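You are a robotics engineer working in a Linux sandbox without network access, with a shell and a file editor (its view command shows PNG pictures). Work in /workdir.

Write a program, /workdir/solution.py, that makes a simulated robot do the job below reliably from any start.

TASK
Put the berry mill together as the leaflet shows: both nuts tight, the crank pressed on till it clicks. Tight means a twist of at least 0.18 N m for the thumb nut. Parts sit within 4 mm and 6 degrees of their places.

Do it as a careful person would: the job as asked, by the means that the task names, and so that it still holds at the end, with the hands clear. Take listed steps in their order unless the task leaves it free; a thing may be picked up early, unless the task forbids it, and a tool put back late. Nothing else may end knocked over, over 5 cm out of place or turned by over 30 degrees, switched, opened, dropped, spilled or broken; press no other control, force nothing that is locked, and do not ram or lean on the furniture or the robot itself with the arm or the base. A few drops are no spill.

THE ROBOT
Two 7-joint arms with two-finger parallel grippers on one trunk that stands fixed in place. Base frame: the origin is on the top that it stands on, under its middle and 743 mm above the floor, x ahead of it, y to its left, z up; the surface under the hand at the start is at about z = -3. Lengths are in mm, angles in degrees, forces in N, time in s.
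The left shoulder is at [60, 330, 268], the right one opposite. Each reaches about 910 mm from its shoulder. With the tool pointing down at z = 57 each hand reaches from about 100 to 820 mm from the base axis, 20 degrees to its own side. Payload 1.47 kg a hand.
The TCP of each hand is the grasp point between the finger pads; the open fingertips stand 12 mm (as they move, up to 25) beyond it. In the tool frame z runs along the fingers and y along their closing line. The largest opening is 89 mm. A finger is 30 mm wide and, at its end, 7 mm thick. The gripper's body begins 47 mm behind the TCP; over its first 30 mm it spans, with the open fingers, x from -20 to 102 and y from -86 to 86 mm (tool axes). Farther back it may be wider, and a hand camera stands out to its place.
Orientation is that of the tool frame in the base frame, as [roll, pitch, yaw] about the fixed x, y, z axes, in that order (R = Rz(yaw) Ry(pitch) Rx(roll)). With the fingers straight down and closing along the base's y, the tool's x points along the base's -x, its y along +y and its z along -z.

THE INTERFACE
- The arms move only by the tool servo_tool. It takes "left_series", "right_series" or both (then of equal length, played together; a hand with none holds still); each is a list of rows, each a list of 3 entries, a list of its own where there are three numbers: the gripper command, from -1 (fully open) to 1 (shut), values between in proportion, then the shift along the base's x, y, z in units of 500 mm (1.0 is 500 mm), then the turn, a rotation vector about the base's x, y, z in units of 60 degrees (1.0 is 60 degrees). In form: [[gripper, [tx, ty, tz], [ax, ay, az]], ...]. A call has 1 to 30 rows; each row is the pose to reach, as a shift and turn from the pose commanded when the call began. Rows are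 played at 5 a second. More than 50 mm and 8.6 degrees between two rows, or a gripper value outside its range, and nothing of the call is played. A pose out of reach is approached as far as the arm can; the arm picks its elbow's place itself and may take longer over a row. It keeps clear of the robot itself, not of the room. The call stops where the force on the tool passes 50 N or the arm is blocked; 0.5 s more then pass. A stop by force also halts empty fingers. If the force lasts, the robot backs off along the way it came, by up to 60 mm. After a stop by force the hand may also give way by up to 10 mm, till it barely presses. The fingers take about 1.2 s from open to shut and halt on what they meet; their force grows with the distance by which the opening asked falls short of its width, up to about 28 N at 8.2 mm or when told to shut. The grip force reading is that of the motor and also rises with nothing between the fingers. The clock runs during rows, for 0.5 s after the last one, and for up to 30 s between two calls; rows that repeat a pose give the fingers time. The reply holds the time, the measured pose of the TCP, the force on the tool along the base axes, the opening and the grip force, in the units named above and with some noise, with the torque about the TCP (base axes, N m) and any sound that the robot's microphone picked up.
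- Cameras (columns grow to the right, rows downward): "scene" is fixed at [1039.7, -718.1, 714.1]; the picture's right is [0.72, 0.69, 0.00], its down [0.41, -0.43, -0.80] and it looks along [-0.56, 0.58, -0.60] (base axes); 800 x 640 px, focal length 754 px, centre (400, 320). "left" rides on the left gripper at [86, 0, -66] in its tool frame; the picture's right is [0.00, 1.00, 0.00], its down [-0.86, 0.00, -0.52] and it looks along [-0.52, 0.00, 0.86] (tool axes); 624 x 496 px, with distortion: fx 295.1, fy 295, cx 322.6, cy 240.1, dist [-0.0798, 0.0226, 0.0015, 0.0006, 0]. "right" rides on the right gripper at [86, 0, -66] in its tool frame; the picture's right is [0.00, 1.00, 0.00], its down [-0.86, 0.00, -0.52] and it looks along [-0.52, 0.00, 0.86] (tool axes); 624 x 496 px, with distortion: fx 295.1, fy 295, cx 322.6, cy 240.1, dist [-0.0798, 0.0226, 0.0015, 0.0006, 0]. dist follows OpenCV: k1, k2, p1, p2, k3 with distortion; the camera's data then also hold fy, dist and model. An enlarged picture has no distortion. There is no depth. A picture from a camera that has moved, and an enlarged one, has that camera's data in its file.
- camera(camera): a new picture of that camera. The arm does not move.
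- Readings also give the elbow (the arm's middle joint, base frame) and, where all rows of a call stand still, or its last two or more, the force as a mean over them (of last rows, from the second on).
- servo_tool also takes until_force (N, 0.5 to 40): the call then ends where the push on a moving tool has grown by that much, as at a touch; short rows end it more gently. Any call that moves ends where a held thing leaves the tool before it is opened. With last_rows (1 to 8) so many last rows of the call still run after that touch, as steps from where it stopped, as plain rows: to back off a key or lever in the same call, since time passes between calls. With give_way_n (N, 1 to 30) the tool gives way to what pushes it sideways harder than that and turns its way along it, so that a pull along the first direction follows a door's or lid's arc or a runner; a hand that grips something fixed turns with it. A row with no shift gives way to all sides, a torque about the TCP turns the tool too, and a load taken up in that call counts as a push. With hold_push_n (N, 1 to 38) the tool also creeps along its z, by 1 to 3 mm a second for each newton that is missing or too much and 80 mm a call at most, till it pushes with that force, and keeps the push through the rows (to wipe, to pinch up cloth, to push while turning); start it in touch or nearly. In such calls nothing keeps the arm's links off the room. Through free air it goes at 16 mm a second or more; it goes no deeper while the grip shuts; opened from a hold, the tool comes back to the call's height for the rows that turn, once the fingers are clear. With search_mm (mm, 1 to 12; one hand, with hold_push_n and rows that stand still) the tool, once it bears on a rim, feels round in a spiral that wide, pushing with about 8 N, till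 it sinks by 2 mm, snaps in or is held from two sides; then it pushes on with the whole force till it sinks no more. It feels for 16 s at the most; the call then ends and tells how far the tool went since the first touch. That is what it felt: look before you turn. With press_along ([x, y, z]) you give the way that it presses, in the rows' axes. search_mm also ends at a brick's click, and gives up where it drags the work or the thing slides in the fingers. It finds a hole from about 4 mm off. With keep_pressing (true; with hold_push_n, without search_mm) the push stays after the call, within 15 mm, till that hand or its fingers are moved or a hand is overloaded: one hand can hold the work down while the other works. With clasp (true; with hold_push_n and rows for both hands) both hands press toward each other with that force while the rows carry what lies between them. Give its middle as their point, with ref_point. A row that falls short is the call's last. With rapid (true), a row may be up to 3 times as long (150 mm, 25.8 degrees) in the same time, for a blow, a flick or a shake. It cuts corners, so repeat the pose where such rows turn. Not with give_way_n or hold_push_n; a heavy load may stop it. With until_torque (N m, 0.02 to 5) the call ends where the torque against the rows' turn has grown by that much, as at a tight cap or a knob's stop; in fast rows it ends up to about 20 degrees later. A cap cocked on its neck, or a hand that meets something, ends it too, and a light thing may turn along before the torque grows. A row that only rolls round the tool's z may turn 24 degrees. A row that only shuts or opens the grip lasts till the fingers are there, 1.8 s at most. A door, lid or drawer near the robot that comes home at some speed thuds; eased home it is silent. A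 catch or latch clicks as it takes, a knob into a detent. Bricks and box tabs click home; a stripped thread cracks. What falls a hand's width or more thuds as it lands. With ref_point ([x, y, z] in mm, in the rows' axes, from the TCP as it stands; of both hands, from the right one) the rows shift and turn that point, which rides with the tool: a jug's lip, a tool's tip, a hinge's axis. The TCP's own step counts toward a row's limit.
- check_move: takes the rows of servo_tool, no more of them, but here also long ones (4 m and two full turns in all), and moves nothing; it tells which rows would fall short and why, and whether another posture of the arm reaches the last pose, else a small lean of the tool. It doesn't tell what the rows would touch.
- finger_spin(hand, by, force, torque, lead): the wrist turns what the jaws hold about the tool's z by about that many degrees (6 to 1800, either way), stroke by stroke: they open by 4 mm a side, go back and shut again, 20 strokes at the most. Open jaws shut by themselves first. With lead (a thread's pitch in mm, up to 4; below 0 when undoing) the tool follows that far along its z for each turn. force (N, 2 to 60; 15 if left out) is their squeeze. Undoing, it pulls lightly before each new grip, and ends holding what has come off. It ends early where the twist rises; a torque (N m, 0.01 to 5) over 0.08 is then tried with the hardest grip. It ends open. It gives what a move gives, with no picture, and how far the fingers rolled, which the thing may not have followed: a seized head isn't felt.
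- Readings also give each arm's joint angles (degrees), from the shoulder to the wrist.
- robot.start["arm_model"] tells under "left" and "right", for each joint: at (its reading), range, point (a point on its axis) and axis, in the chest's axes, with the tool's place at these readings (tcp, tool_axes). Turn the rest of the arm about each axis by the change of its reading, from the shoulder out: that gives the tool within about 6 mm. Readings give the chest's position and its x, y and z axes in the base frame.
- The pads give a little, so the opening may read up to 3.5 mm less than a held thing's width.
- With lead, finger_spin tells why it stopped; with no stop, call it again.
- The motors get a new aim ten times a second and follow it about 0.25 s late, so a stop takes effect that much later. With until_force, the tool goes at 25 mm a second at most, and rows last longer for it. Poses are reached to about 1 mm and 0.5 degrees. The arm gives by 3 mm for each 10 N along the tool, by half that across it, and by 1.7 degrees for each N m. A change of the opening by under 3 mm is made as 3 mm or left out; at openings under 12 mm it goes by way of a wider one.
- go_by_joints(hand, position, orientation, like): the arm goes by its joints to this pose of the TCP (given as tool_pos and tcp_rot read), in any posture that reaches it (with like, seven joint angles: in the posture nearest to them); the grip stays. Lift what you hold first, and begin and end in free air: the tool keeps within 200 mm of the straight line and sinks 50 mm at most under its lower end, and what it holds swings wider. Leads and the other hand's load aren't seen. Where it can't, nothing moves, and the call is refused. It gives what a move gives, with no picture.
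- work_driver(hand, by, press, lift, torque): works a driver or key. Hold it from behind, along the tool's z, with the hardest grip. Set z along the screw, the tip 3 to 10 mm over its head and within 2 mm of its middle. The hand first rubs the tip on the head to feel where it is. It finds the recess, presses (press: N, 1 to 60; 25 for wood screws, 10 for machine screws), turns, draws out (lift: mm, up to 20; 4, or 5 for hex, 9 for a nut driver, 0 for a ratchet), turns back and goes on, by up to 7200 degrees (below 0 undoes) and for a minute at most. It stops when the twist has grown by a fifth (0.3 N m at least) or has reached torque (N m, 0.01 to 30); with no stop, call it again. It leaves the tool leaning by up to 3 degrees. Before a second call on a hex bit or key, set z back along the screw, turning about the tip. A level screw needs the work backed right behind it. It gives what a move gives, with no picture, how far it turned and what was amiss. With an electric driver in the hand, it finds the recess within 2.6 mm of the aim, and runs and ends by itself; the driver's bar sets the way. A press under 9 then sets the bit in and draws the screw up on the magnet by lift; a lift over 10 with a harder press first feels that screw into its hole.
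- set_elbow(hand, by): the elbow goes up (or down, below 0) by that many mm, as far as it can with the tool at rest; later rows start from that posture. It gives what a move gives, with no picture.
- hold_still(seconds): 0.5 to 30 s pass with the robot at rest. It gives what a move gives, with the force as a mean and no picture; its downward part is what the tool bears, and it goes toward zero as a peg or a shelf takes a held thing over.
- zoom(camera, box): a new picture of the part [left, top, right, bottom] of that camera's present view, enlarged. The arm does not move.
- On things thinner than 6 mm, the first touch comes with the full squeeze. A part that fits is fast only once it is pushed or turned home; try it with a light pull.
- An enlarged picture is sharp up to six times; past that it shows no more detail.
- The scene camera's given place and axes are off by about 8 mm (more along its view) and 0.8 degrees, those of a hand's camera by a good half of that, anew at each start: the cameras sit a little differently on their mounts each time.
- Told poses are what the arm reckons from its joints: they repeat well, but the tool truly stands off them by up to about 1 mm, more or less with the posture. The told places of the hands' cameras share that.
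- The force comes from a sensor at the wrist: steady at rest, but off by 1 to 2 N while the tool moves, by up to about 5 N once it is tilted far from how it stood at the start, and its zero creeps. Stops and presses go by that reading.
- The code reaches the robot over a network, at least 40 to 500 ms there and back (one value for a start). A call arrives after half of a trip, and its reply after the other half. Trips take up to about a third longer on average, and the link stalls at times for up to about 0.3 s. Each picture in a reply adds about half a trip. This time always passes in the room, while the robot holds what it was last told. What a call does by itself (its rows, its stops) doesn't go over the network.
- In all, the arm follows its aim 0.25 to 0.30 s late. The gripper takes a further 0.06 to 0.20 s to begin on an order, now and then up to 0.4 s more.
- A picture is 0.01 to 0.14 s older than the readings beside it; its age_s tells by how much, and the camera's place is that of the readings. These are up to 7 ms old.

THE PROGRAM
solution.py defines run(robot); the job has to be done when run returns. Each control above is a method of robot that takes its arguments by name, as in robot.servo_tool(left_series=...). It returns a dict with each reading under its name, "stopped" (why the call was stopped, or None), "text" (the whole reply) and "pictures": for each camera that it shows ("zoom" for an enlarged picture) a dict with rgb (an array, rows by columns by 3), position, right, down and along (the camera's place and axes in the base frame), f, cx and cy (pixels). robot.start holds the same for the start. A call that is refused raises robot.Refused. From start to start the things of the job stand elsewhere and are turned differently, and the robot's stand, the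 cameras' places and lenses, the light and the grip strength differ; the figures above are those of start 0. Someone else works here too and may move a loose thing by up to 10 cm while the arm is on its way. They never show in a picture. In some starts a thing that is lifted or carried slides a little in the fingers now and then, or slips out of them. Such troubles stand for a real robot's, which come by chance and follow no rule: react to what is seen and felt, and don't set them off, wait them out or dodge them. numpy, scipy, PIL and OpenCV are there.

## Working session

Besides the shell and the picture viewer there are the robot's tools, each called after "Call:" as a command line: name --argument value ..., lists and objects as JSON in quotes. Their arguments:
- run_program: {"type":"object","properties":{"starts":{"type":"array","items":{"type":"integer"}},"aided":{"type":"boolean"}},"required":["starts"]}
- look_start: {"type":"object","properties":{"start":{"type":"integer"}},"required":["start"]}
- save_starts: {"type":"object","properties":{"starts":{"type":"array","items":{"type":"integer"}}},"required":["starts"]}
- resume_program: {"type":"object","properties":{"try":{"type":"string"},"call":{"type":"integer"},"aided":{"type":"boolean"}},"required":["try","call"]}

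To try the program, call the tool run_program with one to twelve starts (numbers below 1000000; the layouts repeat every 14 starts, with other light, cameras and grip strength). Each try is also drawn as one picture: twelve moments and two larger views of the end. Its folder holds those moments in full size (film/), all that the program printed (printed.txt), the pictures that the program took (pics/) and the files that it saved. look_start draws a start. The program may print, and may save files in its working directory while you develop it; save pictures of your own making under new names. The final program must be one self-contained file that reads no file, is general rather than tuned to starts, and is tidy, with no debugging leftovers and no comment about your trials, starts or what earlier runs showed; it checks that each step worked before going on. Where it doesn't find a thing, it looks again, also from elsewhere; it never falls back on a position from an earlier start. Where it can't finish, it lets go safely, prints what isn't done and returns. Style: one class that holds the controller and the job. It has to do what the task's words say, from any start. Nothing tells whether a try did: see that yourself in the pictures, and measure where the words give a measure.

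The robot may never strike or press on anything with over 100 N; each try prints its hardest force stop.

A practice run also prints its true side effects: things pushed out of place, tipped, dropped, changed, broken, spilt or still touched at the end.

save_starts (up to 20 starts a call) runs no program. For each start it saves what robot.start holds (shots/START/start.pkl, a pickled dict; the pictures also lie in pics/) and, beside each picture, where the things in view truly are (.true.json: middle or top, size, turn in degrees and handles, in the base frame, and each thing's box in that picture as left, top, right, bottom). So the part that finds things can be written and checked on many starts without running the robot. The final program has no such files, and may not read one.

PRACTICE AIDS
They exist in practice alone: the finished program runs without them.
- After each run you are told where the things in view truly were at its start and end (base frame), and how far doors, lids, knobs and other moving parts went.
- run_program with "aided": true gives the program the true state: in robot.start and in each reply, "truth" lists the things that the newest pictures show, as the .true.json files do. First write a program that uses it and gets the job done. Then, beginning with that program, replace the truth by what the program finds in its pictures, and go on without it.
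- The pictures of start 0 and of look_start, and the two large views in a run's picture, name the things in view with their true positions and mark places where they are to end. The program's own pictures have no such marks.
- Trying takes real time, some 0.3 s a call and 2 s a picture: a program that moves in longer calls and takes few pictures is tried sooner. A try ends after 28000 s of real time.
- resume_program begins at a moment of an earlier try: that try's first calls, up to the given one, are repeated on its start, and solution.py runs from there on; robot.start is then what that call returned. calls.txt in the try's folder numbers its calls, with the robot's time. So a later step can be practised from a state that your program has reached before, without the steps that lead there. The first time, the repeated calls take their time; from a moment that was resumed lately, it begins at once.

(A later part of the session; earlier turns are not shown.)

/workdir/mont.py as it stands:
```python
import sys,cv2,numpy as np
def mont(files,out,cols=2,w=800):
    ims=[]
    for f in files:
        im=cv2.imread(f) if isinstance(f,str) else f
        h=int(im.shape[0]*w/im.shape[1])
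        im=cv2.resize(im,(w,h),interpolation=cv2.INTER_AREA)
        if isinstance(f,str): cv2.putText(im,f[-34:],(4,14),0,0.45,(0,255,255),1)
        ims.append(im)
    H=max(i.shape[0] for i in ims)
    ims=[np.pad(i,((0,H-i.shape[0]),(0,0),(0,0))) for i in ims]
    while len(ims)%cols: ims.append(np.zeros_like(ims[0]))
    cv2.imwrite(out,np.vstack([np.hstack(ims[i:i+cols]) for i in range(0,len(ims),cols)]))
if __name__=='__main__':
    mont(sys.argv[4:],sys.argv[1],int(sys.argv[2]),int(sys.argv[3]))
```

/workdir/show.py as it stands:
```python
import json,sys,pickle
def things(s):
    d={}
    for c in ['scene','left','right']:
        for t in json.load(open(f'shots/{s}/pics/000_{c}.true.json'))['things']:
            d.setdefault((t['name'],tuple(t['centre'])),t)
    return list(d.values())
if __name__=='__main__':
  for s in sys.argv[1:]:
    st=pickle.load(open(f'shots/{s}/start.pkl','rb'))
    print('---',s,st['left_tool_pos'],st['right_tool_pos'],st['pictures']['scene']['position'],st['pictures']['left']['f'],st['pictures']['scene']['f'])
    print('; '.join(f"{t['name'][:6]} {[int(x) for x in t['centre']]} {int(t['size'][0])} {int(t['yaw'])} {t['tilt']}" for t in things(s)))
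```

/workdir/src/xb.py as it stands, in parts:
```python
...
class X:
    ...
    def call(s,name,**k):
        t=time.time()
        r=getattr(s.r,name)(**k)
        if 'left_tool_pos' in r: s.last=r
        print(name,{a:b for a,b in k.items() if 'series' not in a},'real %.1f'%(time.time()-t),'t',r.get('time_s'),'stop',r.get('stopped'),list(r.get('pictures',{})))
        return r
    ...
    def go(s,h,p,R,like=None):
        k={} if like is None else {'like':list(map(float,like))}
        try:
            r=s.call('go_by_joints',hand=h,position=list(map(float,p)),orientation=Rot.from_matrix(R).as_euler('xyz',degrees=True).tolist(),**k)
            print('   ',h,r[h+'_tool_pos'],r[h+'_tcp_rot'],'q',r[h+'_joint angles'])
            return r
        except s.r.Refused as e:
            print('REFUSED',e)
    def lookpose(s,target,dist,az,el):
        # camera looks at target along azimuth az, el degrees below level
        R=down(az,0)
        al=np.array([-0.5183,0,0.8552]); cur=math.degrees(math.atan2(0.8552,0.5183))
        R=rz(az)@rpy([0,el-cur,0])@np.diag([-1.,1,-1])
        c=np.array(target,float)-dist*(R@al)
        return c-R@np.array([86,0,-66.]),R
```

```bash
cd /workdir; d=$(ls -d runs/* | tail -1); echo $d; cat $d/printed.txt | grep -v '^left_\|^right_\|^chest\|^time_s'; cat $d/calls.txt | cut -c1-200; ls $d/pics
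```

```text
runs/004_start0
/workdir/runs/004_start0 ['.link', 'solution.py', 'printed.txt', 'pics'] True
servo_tool {} real 0.6 t 1.1 stop None []
    right [432.8, -240.4, 299.7] [180.0, 0.0, 179.9] F [-0.3, 0.2, -0.1] M [-0.02, -0.04, -0.01] w 88.9 0.1 q [86.7, -39.8, -54.8, 121.9, -31.7, 84.7, -137.4]
right joints allow a turn about the tool's z of: [340.0, -70.0]
dict_keys(['stopped', 'text', 'time_s', 'left_tool_pos', 'left_tcp_rot', 'left_force', 'left_moment', 'left_grip_width', 'left_grasp_force', 'left_joint angles', 'left_elbow', 'right_tool_pos', 'right_tcp_rot', 'right_force', 'right_moment', 'right_grip_width', 'right_grasp_force', 'right_joint angles', 'right_elbow', "right joints allow a turn about the tool's z of", 'chest position', 'chest axes', 'pictures'])
camera {'camera': 'right'} real 0.6 t None stop None ['right']
taken dict_keys(['stopped', 'text', 'taken', 'pictures'])
zoom {'camera': 'right', 'box': [300, 100, 404, 183]} real 0.5 t None stop None ['zoom']
5.75 times; it has an f, cx and cy of its own dict_keys(['stopped', 'text', '5.75 times; it has an f, cx and cy of its own', 'pictures']) {'position': array([ 346.5, -239.4,  366.8]), 'right': array([0.0016, 1.    , 0.0022]), 'down': array([ 0.8551, -0.0025,  0.5184]), 'along': array([ 0.5184,  0.0011, -0.8551]), 'f': 1697.0, 'cx': 138.8, 'cy': 826.5, 'age_s': 0.114, 'rgb': (497, 624, 3)}
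zoom {'camera': 'right', 'box': [0, 0, 624, 496]} real 0.5 t None stop None ['zoom']
0.93 times; it has an f, cx and cy of its own dict_keys(['stopped', 'text', '0.93 times; it has an f, cx and cy of its own', 'pictures']) {'position': array([ 346.5, -239.4,  366.9]), 'right': array([0.0015, 1.    , 0.0022]), 'down': array([ 0.8551, -0.0025,  0.5185]), 'along': array([ 0.5185,  0.0011, -0.8551]), 'f': 274.1, 'cx': 322.9, 'cy': 242.1, 'age_s': 0.088, 'rgb': (497, 624, 3)}
check_move {} real 0.3 t None stop None []
right hand would fall short: row 1 (row 1: joint 1 at its end (1 is at the shoulder); short by 127.0 mm and 0.0 degrees; no clear posture reaches the last pose from here) dict_keys(['stopped', 'text', 'right hand would fall short', 'pictures'])
check_move {} real 0.3 t None stop None []
right hand would fall short: row 1 (row 1: the arm would meet the robot's body; short by 0.0 mm and 95.0 degrees; another posture of the arm reaches the last pose) dict_keys(['stopped', 'text', 'right hand would fall short', 'pictures'])
go_by_joints {'hand': 'left', 'position': [250.0, 420.0, 420.0], 'orientation': [179.99999999999997, 0.0, -150.0]} real 1.0 t 4.1 stop stopped (left hand): the arm was blocked (forearm on something outside); the commanded pose is now the measured one []
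    left [365.8, 164.5, 379.4] [179.4, 0.6, -177.6] q [35.8, -24.6, -5.1, 115.8, -2.9, 88.6, -146.4]
the left forearm leant on something, up to 56 N
hardest press of base, trunk or arm so far: 55 N
stops so far: 1
stopped (left hand): the arm was blocked (forearm on something outside); the commanded pose is now the measured one
go_by_joints {'hand': 'right', 'position': [406.0, 66.0, 100.0], 'orientation': [180.0, 0.0, 180.0]} real 1.3 t 6.3 stop stopped (right hand): the force on the tool passed its limit at 89 N (the readings are from after the stop); the commanded pose is now the measured one []
    right [414.4, 54.5, 121.5] [-176.6, 0.1, 178.3] q [49.9, 18.7, -2.0, 110.7, -2.0, 53.1, -129.0]
hardest press of base, trunk or arm so far: 55 N
stops so far: 2, the hardest at 89 N
stopped (right hand): the force on the tool passed its limit at 89 N (the readings are from after the stop); the commanded pose is now the measured one
go_by_joints {'hand': 'right', 'position': [400.0, -300.0, 250.0], 'orientation': [180.0, 0.0, -10.000000000000002]} real 2.0 t 9.5 stop None []
    right [399.7, -300.3, 249.7] [-179.7, 0.1, -10.4] q [-57.9, -44.1, 49.3, 136.1, 32.9, 78.4, -15.1]
hardest press of base, trunk or arm so far: 55 N
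stops so far: 2, the hardest at 89 N
go_by_joints {'hand': 'right', 'position': [400.0, -300.0, 250.0], 'orientation': [180.0, 0.0, 80.00000000000001]} real 1.2 t 11.6 stop None []
    right [399.9, -300.0, 250.2] [-179.9, -0.1, 80.1] q [2.8, -26.0, 1.9, 138.1, 1.0, 67.9, -75.9]
hardest press of base, trunk or arm so far: 55 N
stops so far: 2, the hardest at 89 N
hold_still {'seconds': 0.5} real 0.7 t 12.7 stop None []
hardest press of base, trunk or arm so far: 55 N
stops so far: 2, the hardest at 89 N
1 1.1 s servo_tool
2 1.2 s camera
3 1.5 s zoom
4 1.7 s zoom
5 2.0 s check_move
6 2.1 s check_move
7 4.1 s go_by_joints
8 6.3 s go_by_joints
9 9.5 s go_by_joints
10 11.6 s go_by_joints
11 12.7 s hold_still
000_left.json
000_left.png
000_right.json
000_right.png
000_scene.json
000_scene.png
002_right.json
002_right.png
003_zoom.json
003_zoom.png
004_zoom.json
004_zoom.png
```

View /workdir/runs/004_start0/film.png

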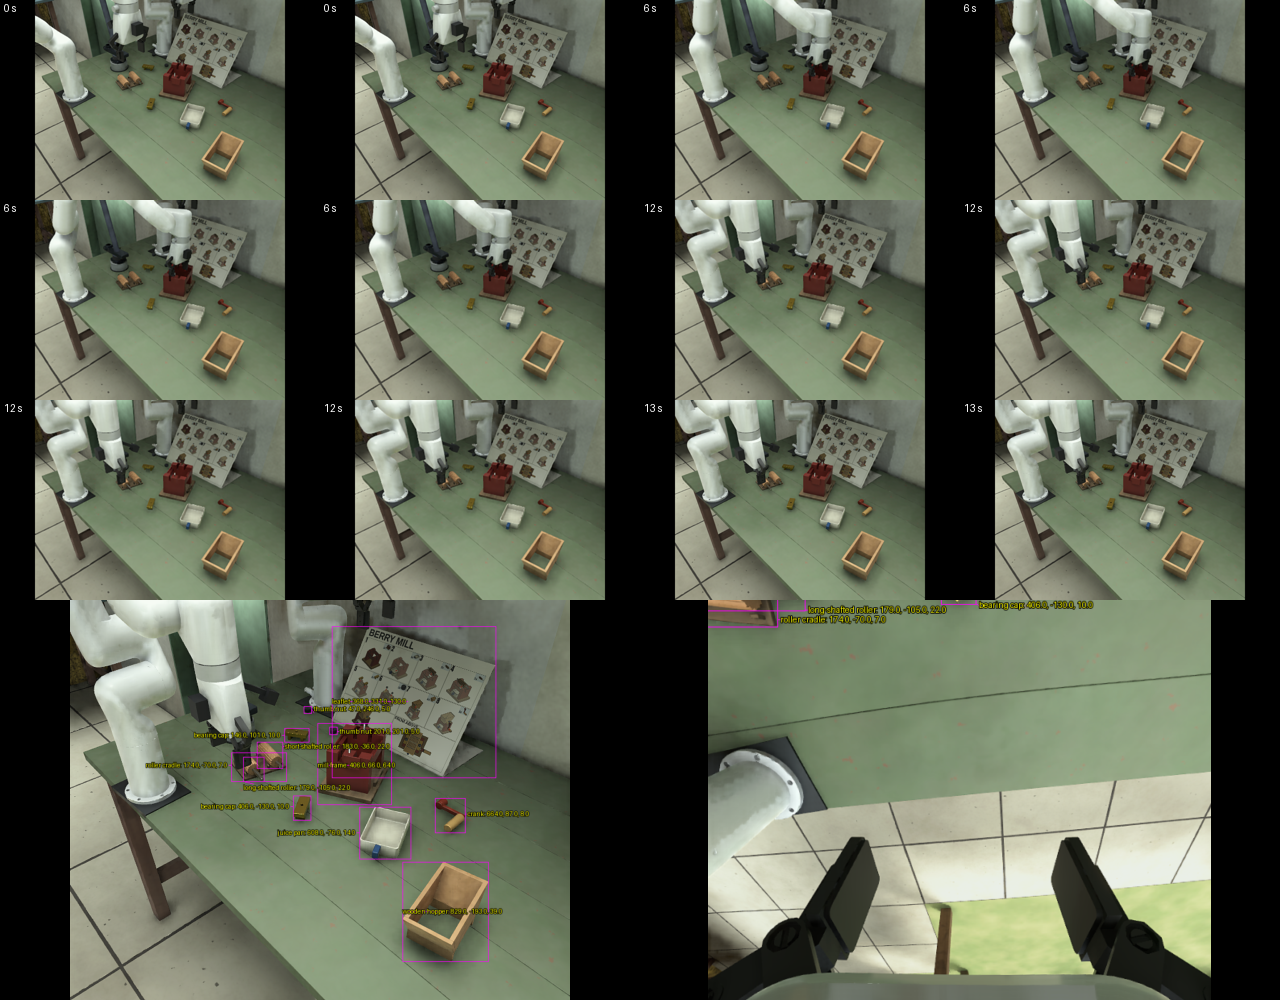

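```bash
cd /workdir; cat > k0.py <<'E'
import pickle,numpy as np
from scipy.spatial.transform import Rotation as Rot
np.set_printoptions(precision=3,suppress=True,linewidth=150)
for s in (0,6):
  st=pickle.load(open(f'shots/{s}/start.pkl','rb'))
  print(st['chest position'],st['chest axes'])
  for h in ('left','right'):
    m=st['arm_model'][h]
    P=np.array(m['point']);A=np.array(m['axis']);q=np.array(m['at']);t=np.array(m['tcp']);R=np.array(m['tool_axes']).T
    for i in range(7):
        r=Rot.from_rotvec(-A[i]/np.linalg.norm(A[i])*np.radians(q[i])).as_matrix()
        P[i+1:]=(P[i+1:]-P[i])@r.T+P[i];A[i+1:]=A[i+1:]@r.T;t=r@(t-P[i])+P[i];R=r@R
    print(h,q,m['range']);print(np.hstack([P,A]));print(t);print(R)
E
python3 k0.py | head -64; python3 - <<'E'
import pickle
for s in list(range(14)):
  st=pickle.load(open(f'/workdir/shots/{s}/start.pkl','rb'))
  print(s,st['left_joint angles'],st['right_joint angles'],st['left_tcp_rot'],st['right_tcp_rot'])
E
```

```text
[0.0, -0.1, 268.1] [[1.0, -0.0004, 0.0], [0.0004, 1.0, 0.0], [0.0, 0.0, 1.0]]
left [  44.24  -22.     -9.32  115.38   -3.48   86.34 -144.2 ] [[-175.0, 175.0], [-116.0, 118.0], [-175.0, 175.0], [-3.0, 181.0], [-175.0, 175.0], [-95.0, 178.0], [-175.0, 175.0]]
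[[ 60.    330.      0.      0.      0.     -1.   ]
 [ 60.    330.      0.      0.      1.      0.   ]
 [ 60.02  330.037 293.03   -0.     -0.     -1.   ]
 [112.524 329.947 293.014   0.      1.     -0.   ]
 [ 35.004 329.983 635.463   0.     -0.     -1.   ]
 [ 35.004 329.983 635.463  -0.      1.     -0.   ]
 [-41.03  330.011 732.494   0.     -0.     -1.   ]]
[-40.985 330.055 882.294]
[[-1.  0. -0.]
 [-0. -1.  0.]
 [-0.  0.  1.]]
right [  87.53  -39.06  -53.35  116.91  -30.36   89.04 -138.08] [[-175.0, 175.0], [-116.0, 118.0], [-175.0, 175.0], [-3.0, 181.0], [-175.0, 175.0], [-95.0, 178.0], [-175.0, 175.0]]
[[  60.    -330.       0.       0.       0.       1.   ]
 [  60.    -330.       0.       0.       1.       0.   ]
 [  60.022 -329.959  293.097    0.      -0.       1.   ]
 [ 112.563 -330.02   293.057    0.       1.       0.   ]
 [  35.055 -329.991  635.528   -0.      -0.       1.   ]
 [  35.055 -329.991  635.528    0.       1.       0.   ]
 [ -41.006 -329.993  732.581   -0.      -0.       1.   ]]
[ -41.003 -330.009  882.381]
[[-1. -0. -0.]
 [ 0. -1. -0.]
 [-0. -0.  1.]]
[-0.1, 0.2, 268.0] [[1.0, -0.0001, 0.0], [0.0001, 1.0, 0.0], [0.0, 0.0, 1.0]]
left [-69.02 -14.87  -2.28 124.09  -0.57  70.92 108.88] [[-175.0, 175.0], [-116.0, 118.0], [-175.0, 175.0], [-3.0, 181.0], [-175.0, 175.0], [-95.0, 178.0], [-175.0, 175.0]]
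[[ 60.    330.      0.      0.      0.     -1.   ]
 [ 60.    330.      0.     -0.      1.      0.   ]
 [ 60.017 329.985 293.008  -0.      0.     -1.   ]
 [112.536 329.991 293.042  -0.      1.      0.   ]
 [ 35.017 330.032 635.489  -0.     -0.     -1.   ]
 [ 35.017 330.032 635.489  -0.      1.     -0.   ]
 [-40.978 330.007 732.49    0.     -0.     -1.   ]]
[-40.968 330.005 882.291]
[[-1.  0. -0.]
 [-0. -1.  0.]
 [-0.  0.  1.]]
right [  28.54    9.69   12.83   93.69   -2.23   76.81 -138.18] [[-175.0, 175.0], [-116.0, 118.0], [-175.0, 175.0], [-3.0, 181.0], [-175.0, 175.0], [-95.0, 178.0], [-175.0, 175.0]]
[[  60.    -330.       0.       0.       0.       1.   ]
 [  60.    -330.       0.      -0.       1.       0.   ]
 [  59.983 -329.956  293.079    0.      -0.       1.   ]
 [ 112.496 -330.024  292.998   -0.       1.       0.   ]
 [  35.003 -329.965  635.482   -0.      -0.       1.   ]
 [  35.003 -329.965  635.482   -0.       1.       0.   ]
 [ -41.044 -330.003  732.458   -0.      -0.       1.   ]]
[ -41.012 -329.962  882.258]
[[-1.  0. -0.]
 [-0. -1. -0.]
 [-0. -0.  1.]]
0 [44.2, -22.0, -9.3, 115.4, -3.5, 86.3, -144.2] [87.5, -39.1, -53.4, 116.9, -30.4, 89.0, -138.1] [180.0, 0.0, -180.0] [180.0, 0.0, 179.9]
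1 [-48.1, -34.4, 24.5, 130.8, 13.8, 81.6, 150.4] [42.6, 1.9, 5.0, 97.2, -0.3, 80.7, -132.4] [-179.8, -0.2, -179.9] [180.0, 0.2, 180.0]
2 [43.8, -13.8, -5.6, 121.2, -1.4, 72.6, -141.2] [-53.2, -28.3, 43.6, 125.0, 19.7, 77.0, 162.1] [180.0, 0.0, -180.0] [180.0, 0.2, 180.0]
3 [-67.6, -26.8, 48.9, 118.2, 20.1, 80.8, 154.7] [42.3, -18.5, 4.2, 112.2, 1.3, 86.2, -133.8] [-180.0, 0.0, -180.0] [180.0, 0.0, -180.0]
4 [26.6, 6.3, 12.0, 100.6, -1.4, 73.2, -141.1] [-65.2, -12.6, 45.0, 117.4, 9.3, 71.8, 156.3] [-180.0, 0.0, 179.9] [-180.0, 0.0, 179.9]
5 [29.4, -25.8, 0.8, 126.2, 0.3, 79.5, -150.0] [58.8, -27.3, -22.2, 126.4, -10.2, 79.2, -139.2] [180.0, 0.1, 180.0] [179.9, 0.1, 180.0]
6 [-69.0, -14.9, -2.3, 124.1, -0.6, 70.9, 108.9] [28.5, 9.7, 12.8, 93.7, -2.2, 76.8, -138.2] [-179.8, 0.0, 179.9] [180.0, 0.1, 179.9]
7 [-48.5, -37.4, 29.6, 128.4, 17.6, 85.4, 154.3] [33.4, 11.0, 8.6, 85.2, -1.6, 83.9, -138.0] [-179.9, 0.0, 180.0] [180.0, 0.0, 180.0]
8 [26.8, 4.4, 10.2, 101.7, -0.6, 74.0, -143.0] [69.8, -44.9, -50.4, 126.2, -33.2, 86.8, -148.6] [-179.9, -0.2, 179.8] [-179.9, 0.1, 179.9]
9 [28.0, 9.9, 13.1, 81.3, -2.3, 89.1, -139.2] [61.8, -43.0, -34.0, 124.3, -22.5, 93.1, -145.8] [179.9, 0.0, 179.9] [180.0, 0.0, -180.0]
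10 [-63.6, -14.6, -6.8, 108.0, -1.7, 86.4, 109.9] [45.4, 5.6, 4.7, 98.2, -0.6, 76.3, -129.8] [-180.0, 0.0, 180.0] [-179.9, 0.0, -179.9]
11 [41.2, -16.0, 6.2, 108.0, 1.6, 87.9, -132.9] [59.7, -41.3, -22.7, 123.1, -14.9, 95.7, -139.2] [-180.0, 0.2, 180.0] [-179.9, 0.0, 179.9]
12 [41.8, 3.5, 7.0, 100.9, -0.4, 75.6, -131.1] [-55.9, -25.3, 31.5, 122.2, 13.1, 80.0, 150.8] [180.0, 0.0, -180.0] [180.0, 0.0, 179.9]
13 [31.1, -2.7, 0.4, 112.7, 0.1, 70.0, -148.4] [97.0, -49.0, -73.4, 109.0, -46.4, 89.4, -148.0] [-179.9, 0.0, -179.9] [-179.9, 0.1, 180.0]
```

```bash
cd /workdir; cat > kin0.py <<'E'
import numpy as np
from scipy.spatial.transform import Rotation as Rot
OFF=np.array([(0,0,0),(0,0,0),(0,0,293),(52.5,0,0),(-77.5,0,342.5),(0,0,0),(-76,0,97.)])
SH={'left':np.array([60,330,268.]),'right':np.array([60,-330,268.])}
SG={'left':np.array([-1,1,-1,1,-1,1,-1]),'right':np.ones(7)}
def fk(h,q):
    q=np.radians(np.array(q)*SG[h]);R=np.eye(3);p=SH[h].copy();out=[(R,p)]
    for i in range(7):
        p=p+R@OFF[i];R=R@Rot.from_euler('zy'[i%2],q[i]).as_matrix();out.append((R,p))
    out.append((R@np.diag([-1,-1,1]),p+R[:,2]*149.8))
    return out
def proj(c,P):
    d=P-c['position'];z=d@c['along'];x=d@c['right']/z;y=d@c['down']/z
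    if 'dist' in c:
        k1,k2,p1,p2,_=c['dist'];r=x*x+y*y;f=1+k1*r+k2*r*r
        x,y=x*f+2*p1*x*y+p2*(r+2*x*x),y*f+p1*(r+2*y*y)+2*p2*x*y
    return np.stack([c['cx']+c['f']*x,c['cy']+c['f']*y],-1),z
E
cat > carve.py <<'E'
import pickle,glob,cv2,numpy as np
from kin0 import *
G=np.stack(np.meshgrid(np.arange(-160,161,6),np.arange(-160,161,6),np.arange(-200,381,6),indexing='ij'),-1).astype(float)
P=G.reshape(-1,3)
N=np.zeros((9,len(P)));V=np.zeros((9,len(P)))
for f in glob.glob('shots/*/start.pkl'):
    st=pickle.load(open(f,'rb'));c=st['pictures']['scene'];im=cv2.GaussianBlur(c['rgb'],(0,0),1).astype(float)
    L=im.mean(2);sat=(im.max(2)-im.min(2))/(L+10)
    ref=np.percentile(L,97)
    bg=(L<0.55*ref)|(sat>0.25)
    for h in SH:
        F=fk(h,st[h+'_joint angles'])
        for i in range(1,8):
            R,p=F[i];uv,z=proj(c,P@R.T+p);u=np.round(uv).astype(int)
            ok=(z>50)&(u[:,0]>=0)&(u[:,0]<800)&(u[:,1]>=0)&(u[:,1]<640)
            N[i,ok]+=1;V[i,ok]+=bg[u[ok,1],u[ok,0]]
rows=[[],[]]
for i in range(1,8):
    fr=((V[i]+0.5)/(N[i]+1)).reshape(G.shape[:3])
    for k,ax in enumerate((1,0)):
        m=fr.min(ax).T[::-1];m=cv2.applyColorMap((np.clip(1-m*2.5,0,1)*255).astype(np.uint8),cv2.COLORMAP_JET)
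        m=cv2.resize(m,None,fx=4,fy=4,interpolation=cv2.INTER_NEAREST)
        for v in range(-150,151,50): cv2.line(m,(int((v+163)/6*4),0),(int((v+163)/6*4),999),(255,255,255) if v==0 else (90,90,90),1)
        for v in range(-200,381,50): cv2.line(m,(0,int((379-v)/6*4)),(999,int((379-v)/6*4)),(255,255,255) if v==0 else (90,90,90),1)
        rows[k].append(np.pad(m,((3,3),(3,3),(0,0))))
cv2.imwrite('v/a.png',np.vstack([np.hstack(r) for r in rows]))
E
python3 carve.py
```

```text
(no output)
```

View /workdir/v/a.png

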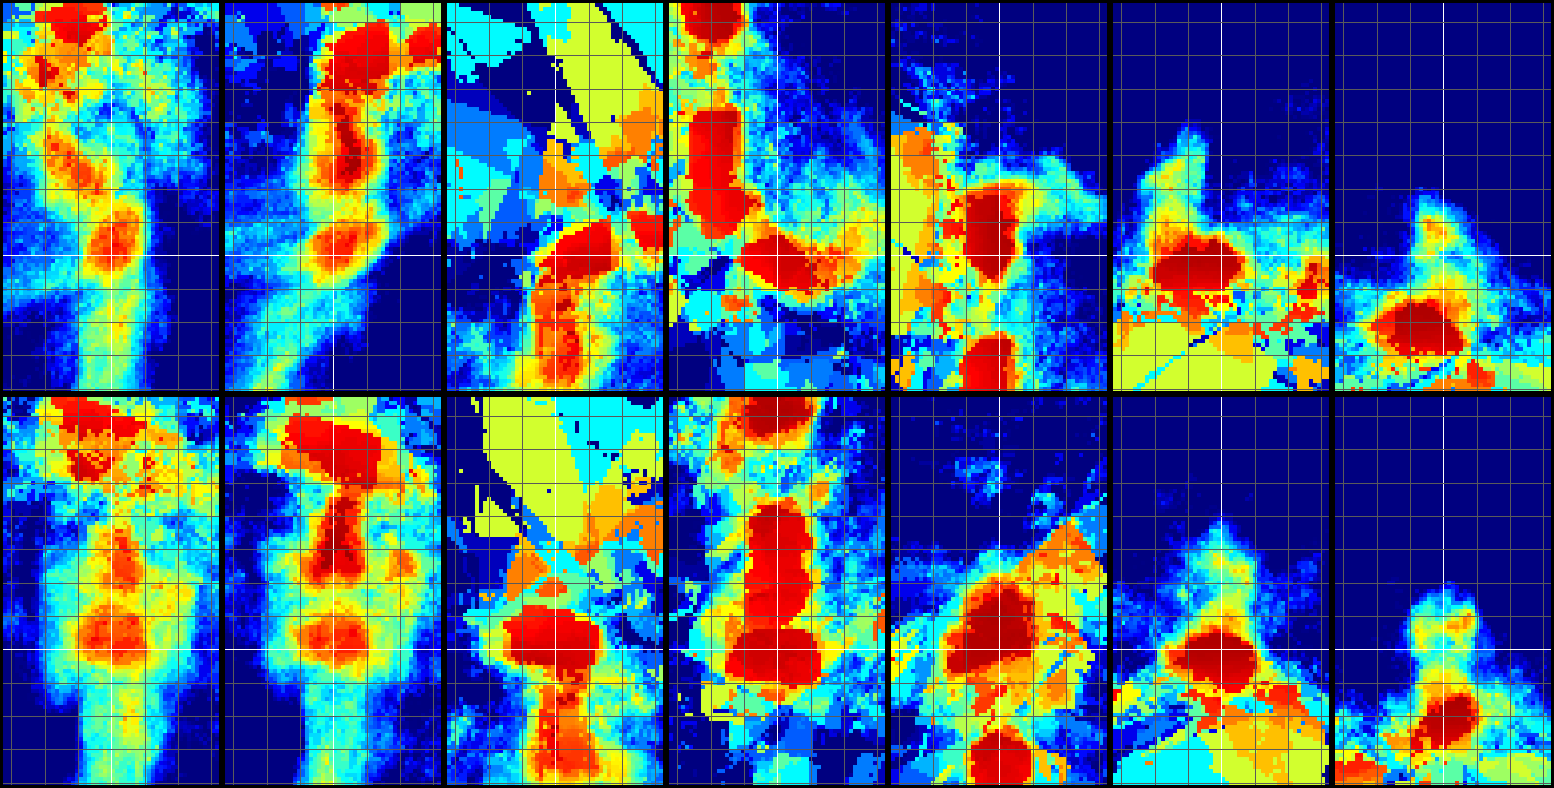

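```bash
cd /workdir; cat > src/xk.py <<'E'
OFF=np.array([(0,0,0),(0,0,0),(0,0,293),(52.5,0,0),(-77.5,0,342.5),(0,0,0),(-76,0,97.)])
SH={'left':np.array([60,330,268.]),'right':np.array([60,-330,268.])}
SG={'left':np.array([-1,1,-1,1,-1,1,-1]),'right':np.ones(7)}
LO=np.array([-175,-116,-175,-3,-175,-95,-175]);HI=np.array([175,118,175,181,175,178,175])
def fk(h,q):
    q=np.radians(np.array(q)*SG[h]);R=np.eye(3);p=SH[h].copy();out=[(R,p)]
    for i in range(7):
        p=p+R@OFF[i];R=R@Rot.from_euler('zy'[i%2],q[i]).as_matrix();out.append((R,p))
    out.append((R@np.diag([-1,-1,1]),p+R[:,2]*149.8))
    return out
def ik1(h,p,R,q0=None):
    from scipy.optimize import least_squares
    d=np.array(p)-SH[h];az=math.degrees(math.atan2(d[1],d[0]))*SG[h][0]
    best=None
    for q7 in (-120,0,120):
        s=np.array([az,0,0,100,0,80,q7.__float__()]) if q0 is None else np.array(q0,float)
        def f(q):
            Rr,pp=fk(h,q)[-1]
            return np.r_[pp-p,300*Rot.from_matrix(Rr@R.T).as_rotvec(),0.003*(q-s)*[1,.2,2,.2,1,.2,0]]
        r=least_squares(f,s,bounds=(LO+2,HI-2))
        if best is None or r.cost<best.cost: best=r
        if best.cost<0.3: break
    return best.x if best.cost<1 else None
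def goq(x,h,q):
    R,p=fk(h,q)[-1]; return x.go(h,p,R,q)
def view(x,h,target,dist,az,el):
    p,R=x.lookpose(target,dist,az,el); q=ik1(h,p,R)
    if q is None: print('no ik',target,az,el); return False
    r=x.go(h,p,R,q)
    if r is None: return False
    x.call('hold_still',seconds=0.6); return True
def shot(x,h,tag,box=None,cam=None):
    cam=cam or h
    r=x.call('zoom',camera=cam,box=box) if box else x.call('camera',camera=cam)
    c=dict(list(r['pictures'].values())[0]); c['tag']=tag; c['hand']=h; c['state']={k:v for k,v in x.last.items() if k not in('pictures','text')}; c['truth']=r.get('truth')
    x.log.append(c); pickle.dump(x.log,open('log.pkl','wb')); return c
E
cat > src/e1.py <<'E'
def run(robot):
    x=X(robot)
    goq(x,'left',[10,-20,0,110,0,90,-100])
    goq(x,'right',[0,-20,0,110,0,90,-90])
    view(x,'left',[200,-330,420],600,-90,12); shot(x,'left','side',[0,0,624,496])
    for q7 in (-90,-170,0,90):
        goq(x,'right',[0,-20,0,110,0,90,q7]); x.call('hold_still',seconds=0.6)
        shot(x,'left','g',[150,100,350,300])
    goq(x,'right',[90,-30,0,130,0,80,0]); x.call('hold_still',seconds=0.6); shot(x,'left','front',[0,0,624,496])
    goq(x,'right',[90,-30,0,40,0,10,0]); x.call('hold_still',seconds=0.6); shot(x,'left','front',[0,0,624,496])
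    goq(x,'right',[90,30,0,20,0,40,0]) 
E
python3 - <<'E'
s=open('/workdir/src/e1.py').read().replace("    goq(x,'right',[90,30,0,20,0,40,0]) \n","");open('/workdir/src/e1.py','w').write(s)
E
cat src/xb.py src/xk.py src/e1.py > solution.py; python3 -c "
from solution import *
x=X(type('R',(),{'start':0}))
p,R=x.lookpose([200,-330,420],600,-90,12);print(p,R,ik1('left',p,R))
print(fk('left',[10,-20,0,110,0,90,-100])[-1], fk('right',[90,-30,0,130,0,80,0])[-1])
"
```

```text
[200.         149.90057268 562.22424246] [[-1.52051553e-16  1.00000000e+00  1.61815116e-16]
 [ 6.84779319e-01  2.22044605e-16 -7.28750496e-01]
 [-7.28750496e-01  0.00000000e+00 -6.84779319e-01]] [ 120.42096282  -78.67369     -15.24510762  118.48722309  -30.01547458
   91.22604964 -173.        ]
(array([[-3.42020143e-01, -9.39692621e-01,  3.93711112e-16],
       [-9.39692621e-01,  3.42020143e-01, -6.24714241e-17],
       [-5.74869167e-17, -3.26024506e-16, -1.00000000e+00]]), array([422.03695697, 266.16311647, 391.98599541])) (array([[ 2.22044605e-16,  1.00000000e+00,  2.74907093e-33],
       [ 1.00000000e+00, -2.22044605e-16,  1.23807148e-17],
       [ 3.42320117e-17,  0.00000000e+00, -1.00000000e+00]]), array([ 60.        ,  -4.27927713, 318.04354332]))
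```

Call:
run_program --starts '[9]'

```text
start 9: the program ran to its end; ended at 35 s after 23 calls; force stops 0; side effects: none; picture: runs/005_start9/film.png
truly, at the start (base frame, mm): mill frame middle [157.0, -66.0, 65.0], turned -108.0 degrees; juice pan middle [372.0, -201.0, 15.0], turned 122.0 degrees; long-shafted roller middle [189.0, 137.0, 24.0], turned -164.0 degrees; short-shafted roller middle [251.0, 169.0, 24.0], turned -164.0 degrees; bearing cap middle [337.0, 155.0, 11.0], turned -19.0 degrees; bearing cap middle [429.0, 63.0, 11.0], turned -158.0 degrees; wooden hopper middle [189.0, -540.0, 41.0], turned 178.0 degrees; thumb nut middle [489.0, -35.0, 6.0], turned 18.0 degrees; thumb nut middle [270.0, -113.0, 6.0], turned 98.0 degrees; crank middle [256.0, -379.0, 9.0], turned -74.0 degrees; leaflet middle [620.0, -234.0, 131.0], turned -107.0 degrees
truly, at the end (base frame, mm): mill frame middle [157.0, -66.0, 65.0], turned -108.0 degrees; juice pan middle [372.0, -201.0, 15.0], turned 122.0 degrees; long-shafted roller middle [189.0, 137.0, 24.0], turned -164.0 degrees; short-shafted roller middle [251.0, 169.0, 24.0], turned -164.0 degrees; bearing cap middle [337.0, 155.0, 11.0], turned -19.0 degrees; bearing cap middle [429.0, 63.0, 11.0], turned -158.0 degrees; wooden hopper middle [189.0, -540.0, 41.0], turned 178.0 degrees; thumb nut middle [489.0, -35.0, 6.0], turned 18.0 degrees; thumb nut middle [270.0, -113.0, 6.0], turned 98.0 degrees; crank middle [256.0, -379.0, 9.0], turned -74.0 degrees
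3, -89.9]
hold_still {'seconds': 0.6} real 0.7 t 12.8 stop None []
zoom {'camera': 'left', 'box': [150, 100, 350, 300]} real 0.8 t None stop None ['zoom']
go_by_joints {'hand': 'right', 'position': [427.6219605968393, -330.0, 391.9859954148687], 'orientation': [180.0, 2.5444437451708134e-14, 170.0], 'like': [0.0, -20.0, 0.0, 110.0, 0.0, 90.0, -170.0]} real 1.6 t 15.4 stop None []
    right [427.5, -330.3, 392.3] [180.0, -0.1, 169.9] q [2.8, -20.0, -2.2, 109.9, -0.7, 90.1, -169.2]
hold_still {'seconds': 0.6} real 0.8 t 16.6 stop None []
zoom {'camera': 'left', 'box': [150, 100, 350, 300]} real 0.5 t None stop None ['zoom']
go_by_joints {'hand': 'right', 'position': [427.6219605968393, -330.0, 391.9859954148687], 'orientation': [180.0, -2.5444437451708134e-14, 0.0], 'like': [0.0, -20.0, 0.0, 110.0, 0.0, 90.0, 0.0]} real 2.3 t 20.8 stop None []
    right [427.8, -330.1, 391.6] [179.9, 0.1, 0.1] q [-0.4, -19.9, 0.3, 110.0, 0.1, 90.0, -0.2]
hold_still {'seconds': 0.6} real 0.9 t 22.0 stop None []
zoom {'camera': 'left', 'box': [150, 100, 350, 300]} real 0.6 t None stop None ['zoom']
go_by_joints {'hand': 'right', 'position': [427.6219605968393, -330.0, 391.9859954148687], 'orientation': [-179.99999999999997, 0.0, -89.99999999999997], 'like': [0.0, -20.0, 0.0, 110.0, 0.0, 90.0, 90.0]} real 1.7 t 24.7 stop None []
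    right [427.7, -330.3, 392.1] [180.0, -0.1, -90.3] q [-0.9, -20.0, 0.7, 110.0, 0.2, 90.0, 90.0]
hold_still {'seconds': 0.6} real 0.7 t 25.9 stop None []
zoom {'camera': 'left', 'box': [150, 100, 350, 300]} real 0.9 t None stop None ['zoom']
go_by_joints {'hand': 'right', 'position': [60.000000000000064, -4.279277125448642, 318.04354331636307], 'orientation': [180.0, 0.0, 90.0], 'like': [90.0, -30.0, 0.0, 130.0, 0.0, 80.0, 0.0]} real 1.8 t 28.6 stop None []
    right [59.1, -4.5, 317.5] [-179.8, 0.0, 90.2] q [87.2, -30.1, 2.2, 130.1, 1.3, 79.9, -1.4]
hold_still {'seconds': 0.6} real 0.7 t 29.8 stop None []
zoom {'camera': 'left', 'box': [0, 0, 624, 496]} real 0.5 t None stop None ['zoom']
go_by_joints {'hand': 'right', 'position': [59.99999999999997, -434.88783411579345, 1156.659502187422], 'orientation': [0.0, -20.000000000000014, -90.0], 'like': [90.0, -30.0, 0.0, 40.0, 0.0, 10.0, 0.0]} real 2.4 t 33.9 stop None []
    right [60.0, -433.7, 1156.3] [0.2, -20.2, -90.0] q [89.7, -30.2, 0.0, 40.4, 1.9, 10.0, -1.6]
hold_still {'seconds': 0.6} real 0.9 t 35.1 stop None []
zoom {'camera': 'left', 'box': [0, 0, 624, 496]} real 0.5 t None stop None ['zoom']
```

```bash
cd /workdir; d=$(ls -d runs/* | tail -1); echo $d; cut -c1-220 $d/printed.txt; cat > ov.py <<'E'
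import pickle,sys,cv2,numpy as np
from kin0 import *
from mont import mont
L=pickle.load(open(sys.argv[1]+'/log.pkl','rb'));ims=[]
for c in L:
    im=cv2.resize(c['rgb'][...,::-1].copy(),None,fx=1.5,fy=1.5)
    F=fk('right',c['state']['right_joint angles'])
    uv,z=proj(c,np.array([p for R,p in F]));uv=(uv*1.5).astype(int)
    cv2.polylines(im,[uv],False,(0,0,255),1)
    if c['tag']=='g':
        R,p=F[-1];v=p-c['position'];ax=0 if abs(R[:,0]@v)<abs(R[:,1]@v) else 1
        for a in range(-100,101,50):
            uv,_=proj(c,np.array([p+R[:,ax]*a+R[:,2]*zz for zz in(-250,50)]));cv2.polylines(im,[(uv*1.5).astype(int)],False,(0,255,255),1)
            cv2.putText(im,'xy'[ax]+str(a),tuple((uv[1]*1.5).astype(int)),0,.4,(0,0,255))
        for zz in range(-250,51,50):
            uv,_=proj(c,np.array([p+R[:,ax]*a+R[:,2]*zz for a in(-100,100)]));cv2.polylines(im,[(uv*1.5).astype(int)],False,(0,255,255),1)
    else:
        for (R,p) in F[1:8]:
            uv,z=proj(c,p[None]);cv2.circle(im,tuple((uv[0]*1.5).astype(int)),int(1.5*c['f']*50/z[0]),(255,0,0),1)
    ims.append(im)
mont([i for i,c in zip(ims,L) if c['tag']=='g'],'v/a.png',2,936);mont([i for i,c in zip(ims,L) if c['tag']!='g'],'v/b.png',2,936)
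E
python3 ov.py $d
```

```text
runs/005_start9
go_by_joints {'hand': 'left', 'position': [422.03695697331585, 266.1631164720148, 391.9859954148687], 'orientation': [-180.0, 1.2722218725854067e-14, -109.99999999999999], 'like': [10.0, -20.0, 0.0, 110.0, 0.0, 90.0, -10
    left [421.7, 266.6, 391.9] [180.0, -0.1, -109.9] q [11.4, -20.1, -1.2, 110.1, -0.3, 90.0, -99.6]
go_by_joints {'hand': 'right', 'position': [427.6219605968393, -330.0, 391.9859954148687], 'orientation': [179.99999999999997, 0.0, 89.99999999999997], 'like': [0.0, -20.0, 0.0, 110.0, 0.0, 90.0, -90.0]} real 1.3 t 3.7 s
    right [427.9, -330.7, 392.5] [-179.8, -0.1, 90.0] q [1.2, -19.8, -1.0, 109.7, -0.2, 90.3, -89.8]
go_by_joints {'hand': 'left', 'position': [199.9999999999999, 149.9005726782928, 562.2242424590357], 'orientation': [-179.99999999999997, 46.78174571801456, 90.00000000000003], 'like': [120.42096281928175, -78.6736900021
    left [200.2, 150.0, 562.4] [-179.9, 46.7, 90.0] q [42.5, -27.7, -17.0, 92.0, -146.8, -91.0, -56.4]
hold_still {'seconds': 0.6} real 1.1 t 10.7 stop None []
zoom {'camera': 'left', 'box': [0, 0, 624, 496]} real 1.0 t None stop None ['zoom']
go_by_joints {'hand': 'right', 'position': [427.6219605968393, -330.0, 391.9859954148687], 'orientation': [179.99999999999997, 0.0, 89.99999999999997], 'like': [0.0, -20.0, 0.0, 110.0, 0.0, 90.0, -90.0]} real 0.6 t 11.6 
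    right [427.5, -330.5, 392.5] [-179.8, -0.1, 90.2] q [1.3, -19.9, -1.1, 109.8, -0.3, 90.3, -89.9]
hold_still {'seconds': 0.6} real 0.7 t 12.8 stop None []
zoom {'camera': 'left', 'box': [150, 100, 350, 300]} real 0.8 t None stop None ['zoom']
go_by_joints {'hand': 'right', 'position': [427.6219605968393, -330.0, 391.9859954148687], 'orientation': [180.0, 2.5444437451708134e-14, 170.0], 'like': [0.0, -20.0, 0.0, 110.0, 0.0, 90.0, -170.0]} real 1.6 t 15.4 stop 
    right [427.5, -330.3, 392.3] [180.0, -0.1, 169.9] q [2.8, -20.0, -2.2, 109.9, -0.7, 90.1, -169.2]
hold_still {'seconds': 0.6} real 0.8 t 16.6 stop None []
zoom {'camera': 'left', 'box': [150, 100, 350, 300]} real 0.5 t None stop None ['zoom']
go_by_joints {'hand': 'right', 'position': [427.6219605968393, -330.0, 391.9859954148687], 'orientation': [180.0, -2.5444437451708134e-14, 0.0], 'like': [0.0, -20.0, 0.0, 110.0, 0.0, 90.0, 0.0]} real 2.3 t 20.8 stop None
    right [427.8, -330.1, 391.6] [179.9, 0.1, 0.1] q [-0.4, -19.9, 0.3, 110.0, 0.1, 90.0, -0.2]
hold_still {'seconds': 0.6} real 0.9 t 22.0 stop None []
zoom {'camera': 'left', 'box': [150, 100, 350, 300]} real 0.6 t None stop None ['zoom']
go_by_joints {'hand': 'right', 'position': [427.6219605968393, -330.0, 391.9859954148687], 'orientation': [-179.99999999999997, 0.0, -89.99999999999997], 'like': [0.0, -20.0, 0.0, 110.0, 0.0, 90.0, 90.0]} real 1.7 t 24.7
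    right [427.7, -330.3, 392.1] [180.0, -0.1, -90.3] q [-0.9, -20.0, 0.7, 110.0, 0.2, 90.0, 90.0]
hold_still {'seconds': 0.6} real 0.7 t 25.9 stop None []
zoom {'camera': 'left', 'box': [150, 100, 350, 300]} real 0.9 t None stop None ['zoom']
go_by_joints {'hand': 'right', 'position': [60.000000000000064, -4.279277125448642, 318.04354331636307], 'orientation': [180.0, 0.0, 90.0], 'like': [90.0, -30.0, 0.0, 130.0, 0.0, 80.0, 0.0]} real 1.8 t 28.6 stop None []
    right [59.1, -4.5, 317.5] [-179.8, 0.0, 90.2] q [87.2, -30.1, 2.2, 130.1, 1.3, 79.9, -1.4]
hold_still {'seconds': 0.6} real 0.7 t 29.8 stop None []
zoom {'camera': 'left', 'box': [0, 0, 624, 496]} real 0.5 t None stop None ['zoom']
go_by_joints {'hand': 'right', 'position': [59.99999999999997, -434.88783411579345, 1156.659502187422], 'orientation': [0.0, -20.000000000000014, -90.0], 'like': [90.0, -30.0, 0.0, 40.0, 0.0, 10.0, 0.0]} real 2.4 t 33.9 
    right [60.0, -433.7, 1156.3] [0.2, -20.2, -90.0] q [89.7, -30.2, 0.0, 40.4, 1.9, 10.0, -1.6]
hold_still {'seconds': 0.6} real 0.9 t 35.1 stop None []
zoom {'camera': 'left', 'box': [0, 0, 624, 496]} real 0.5 t None stop None ['zoom']
```

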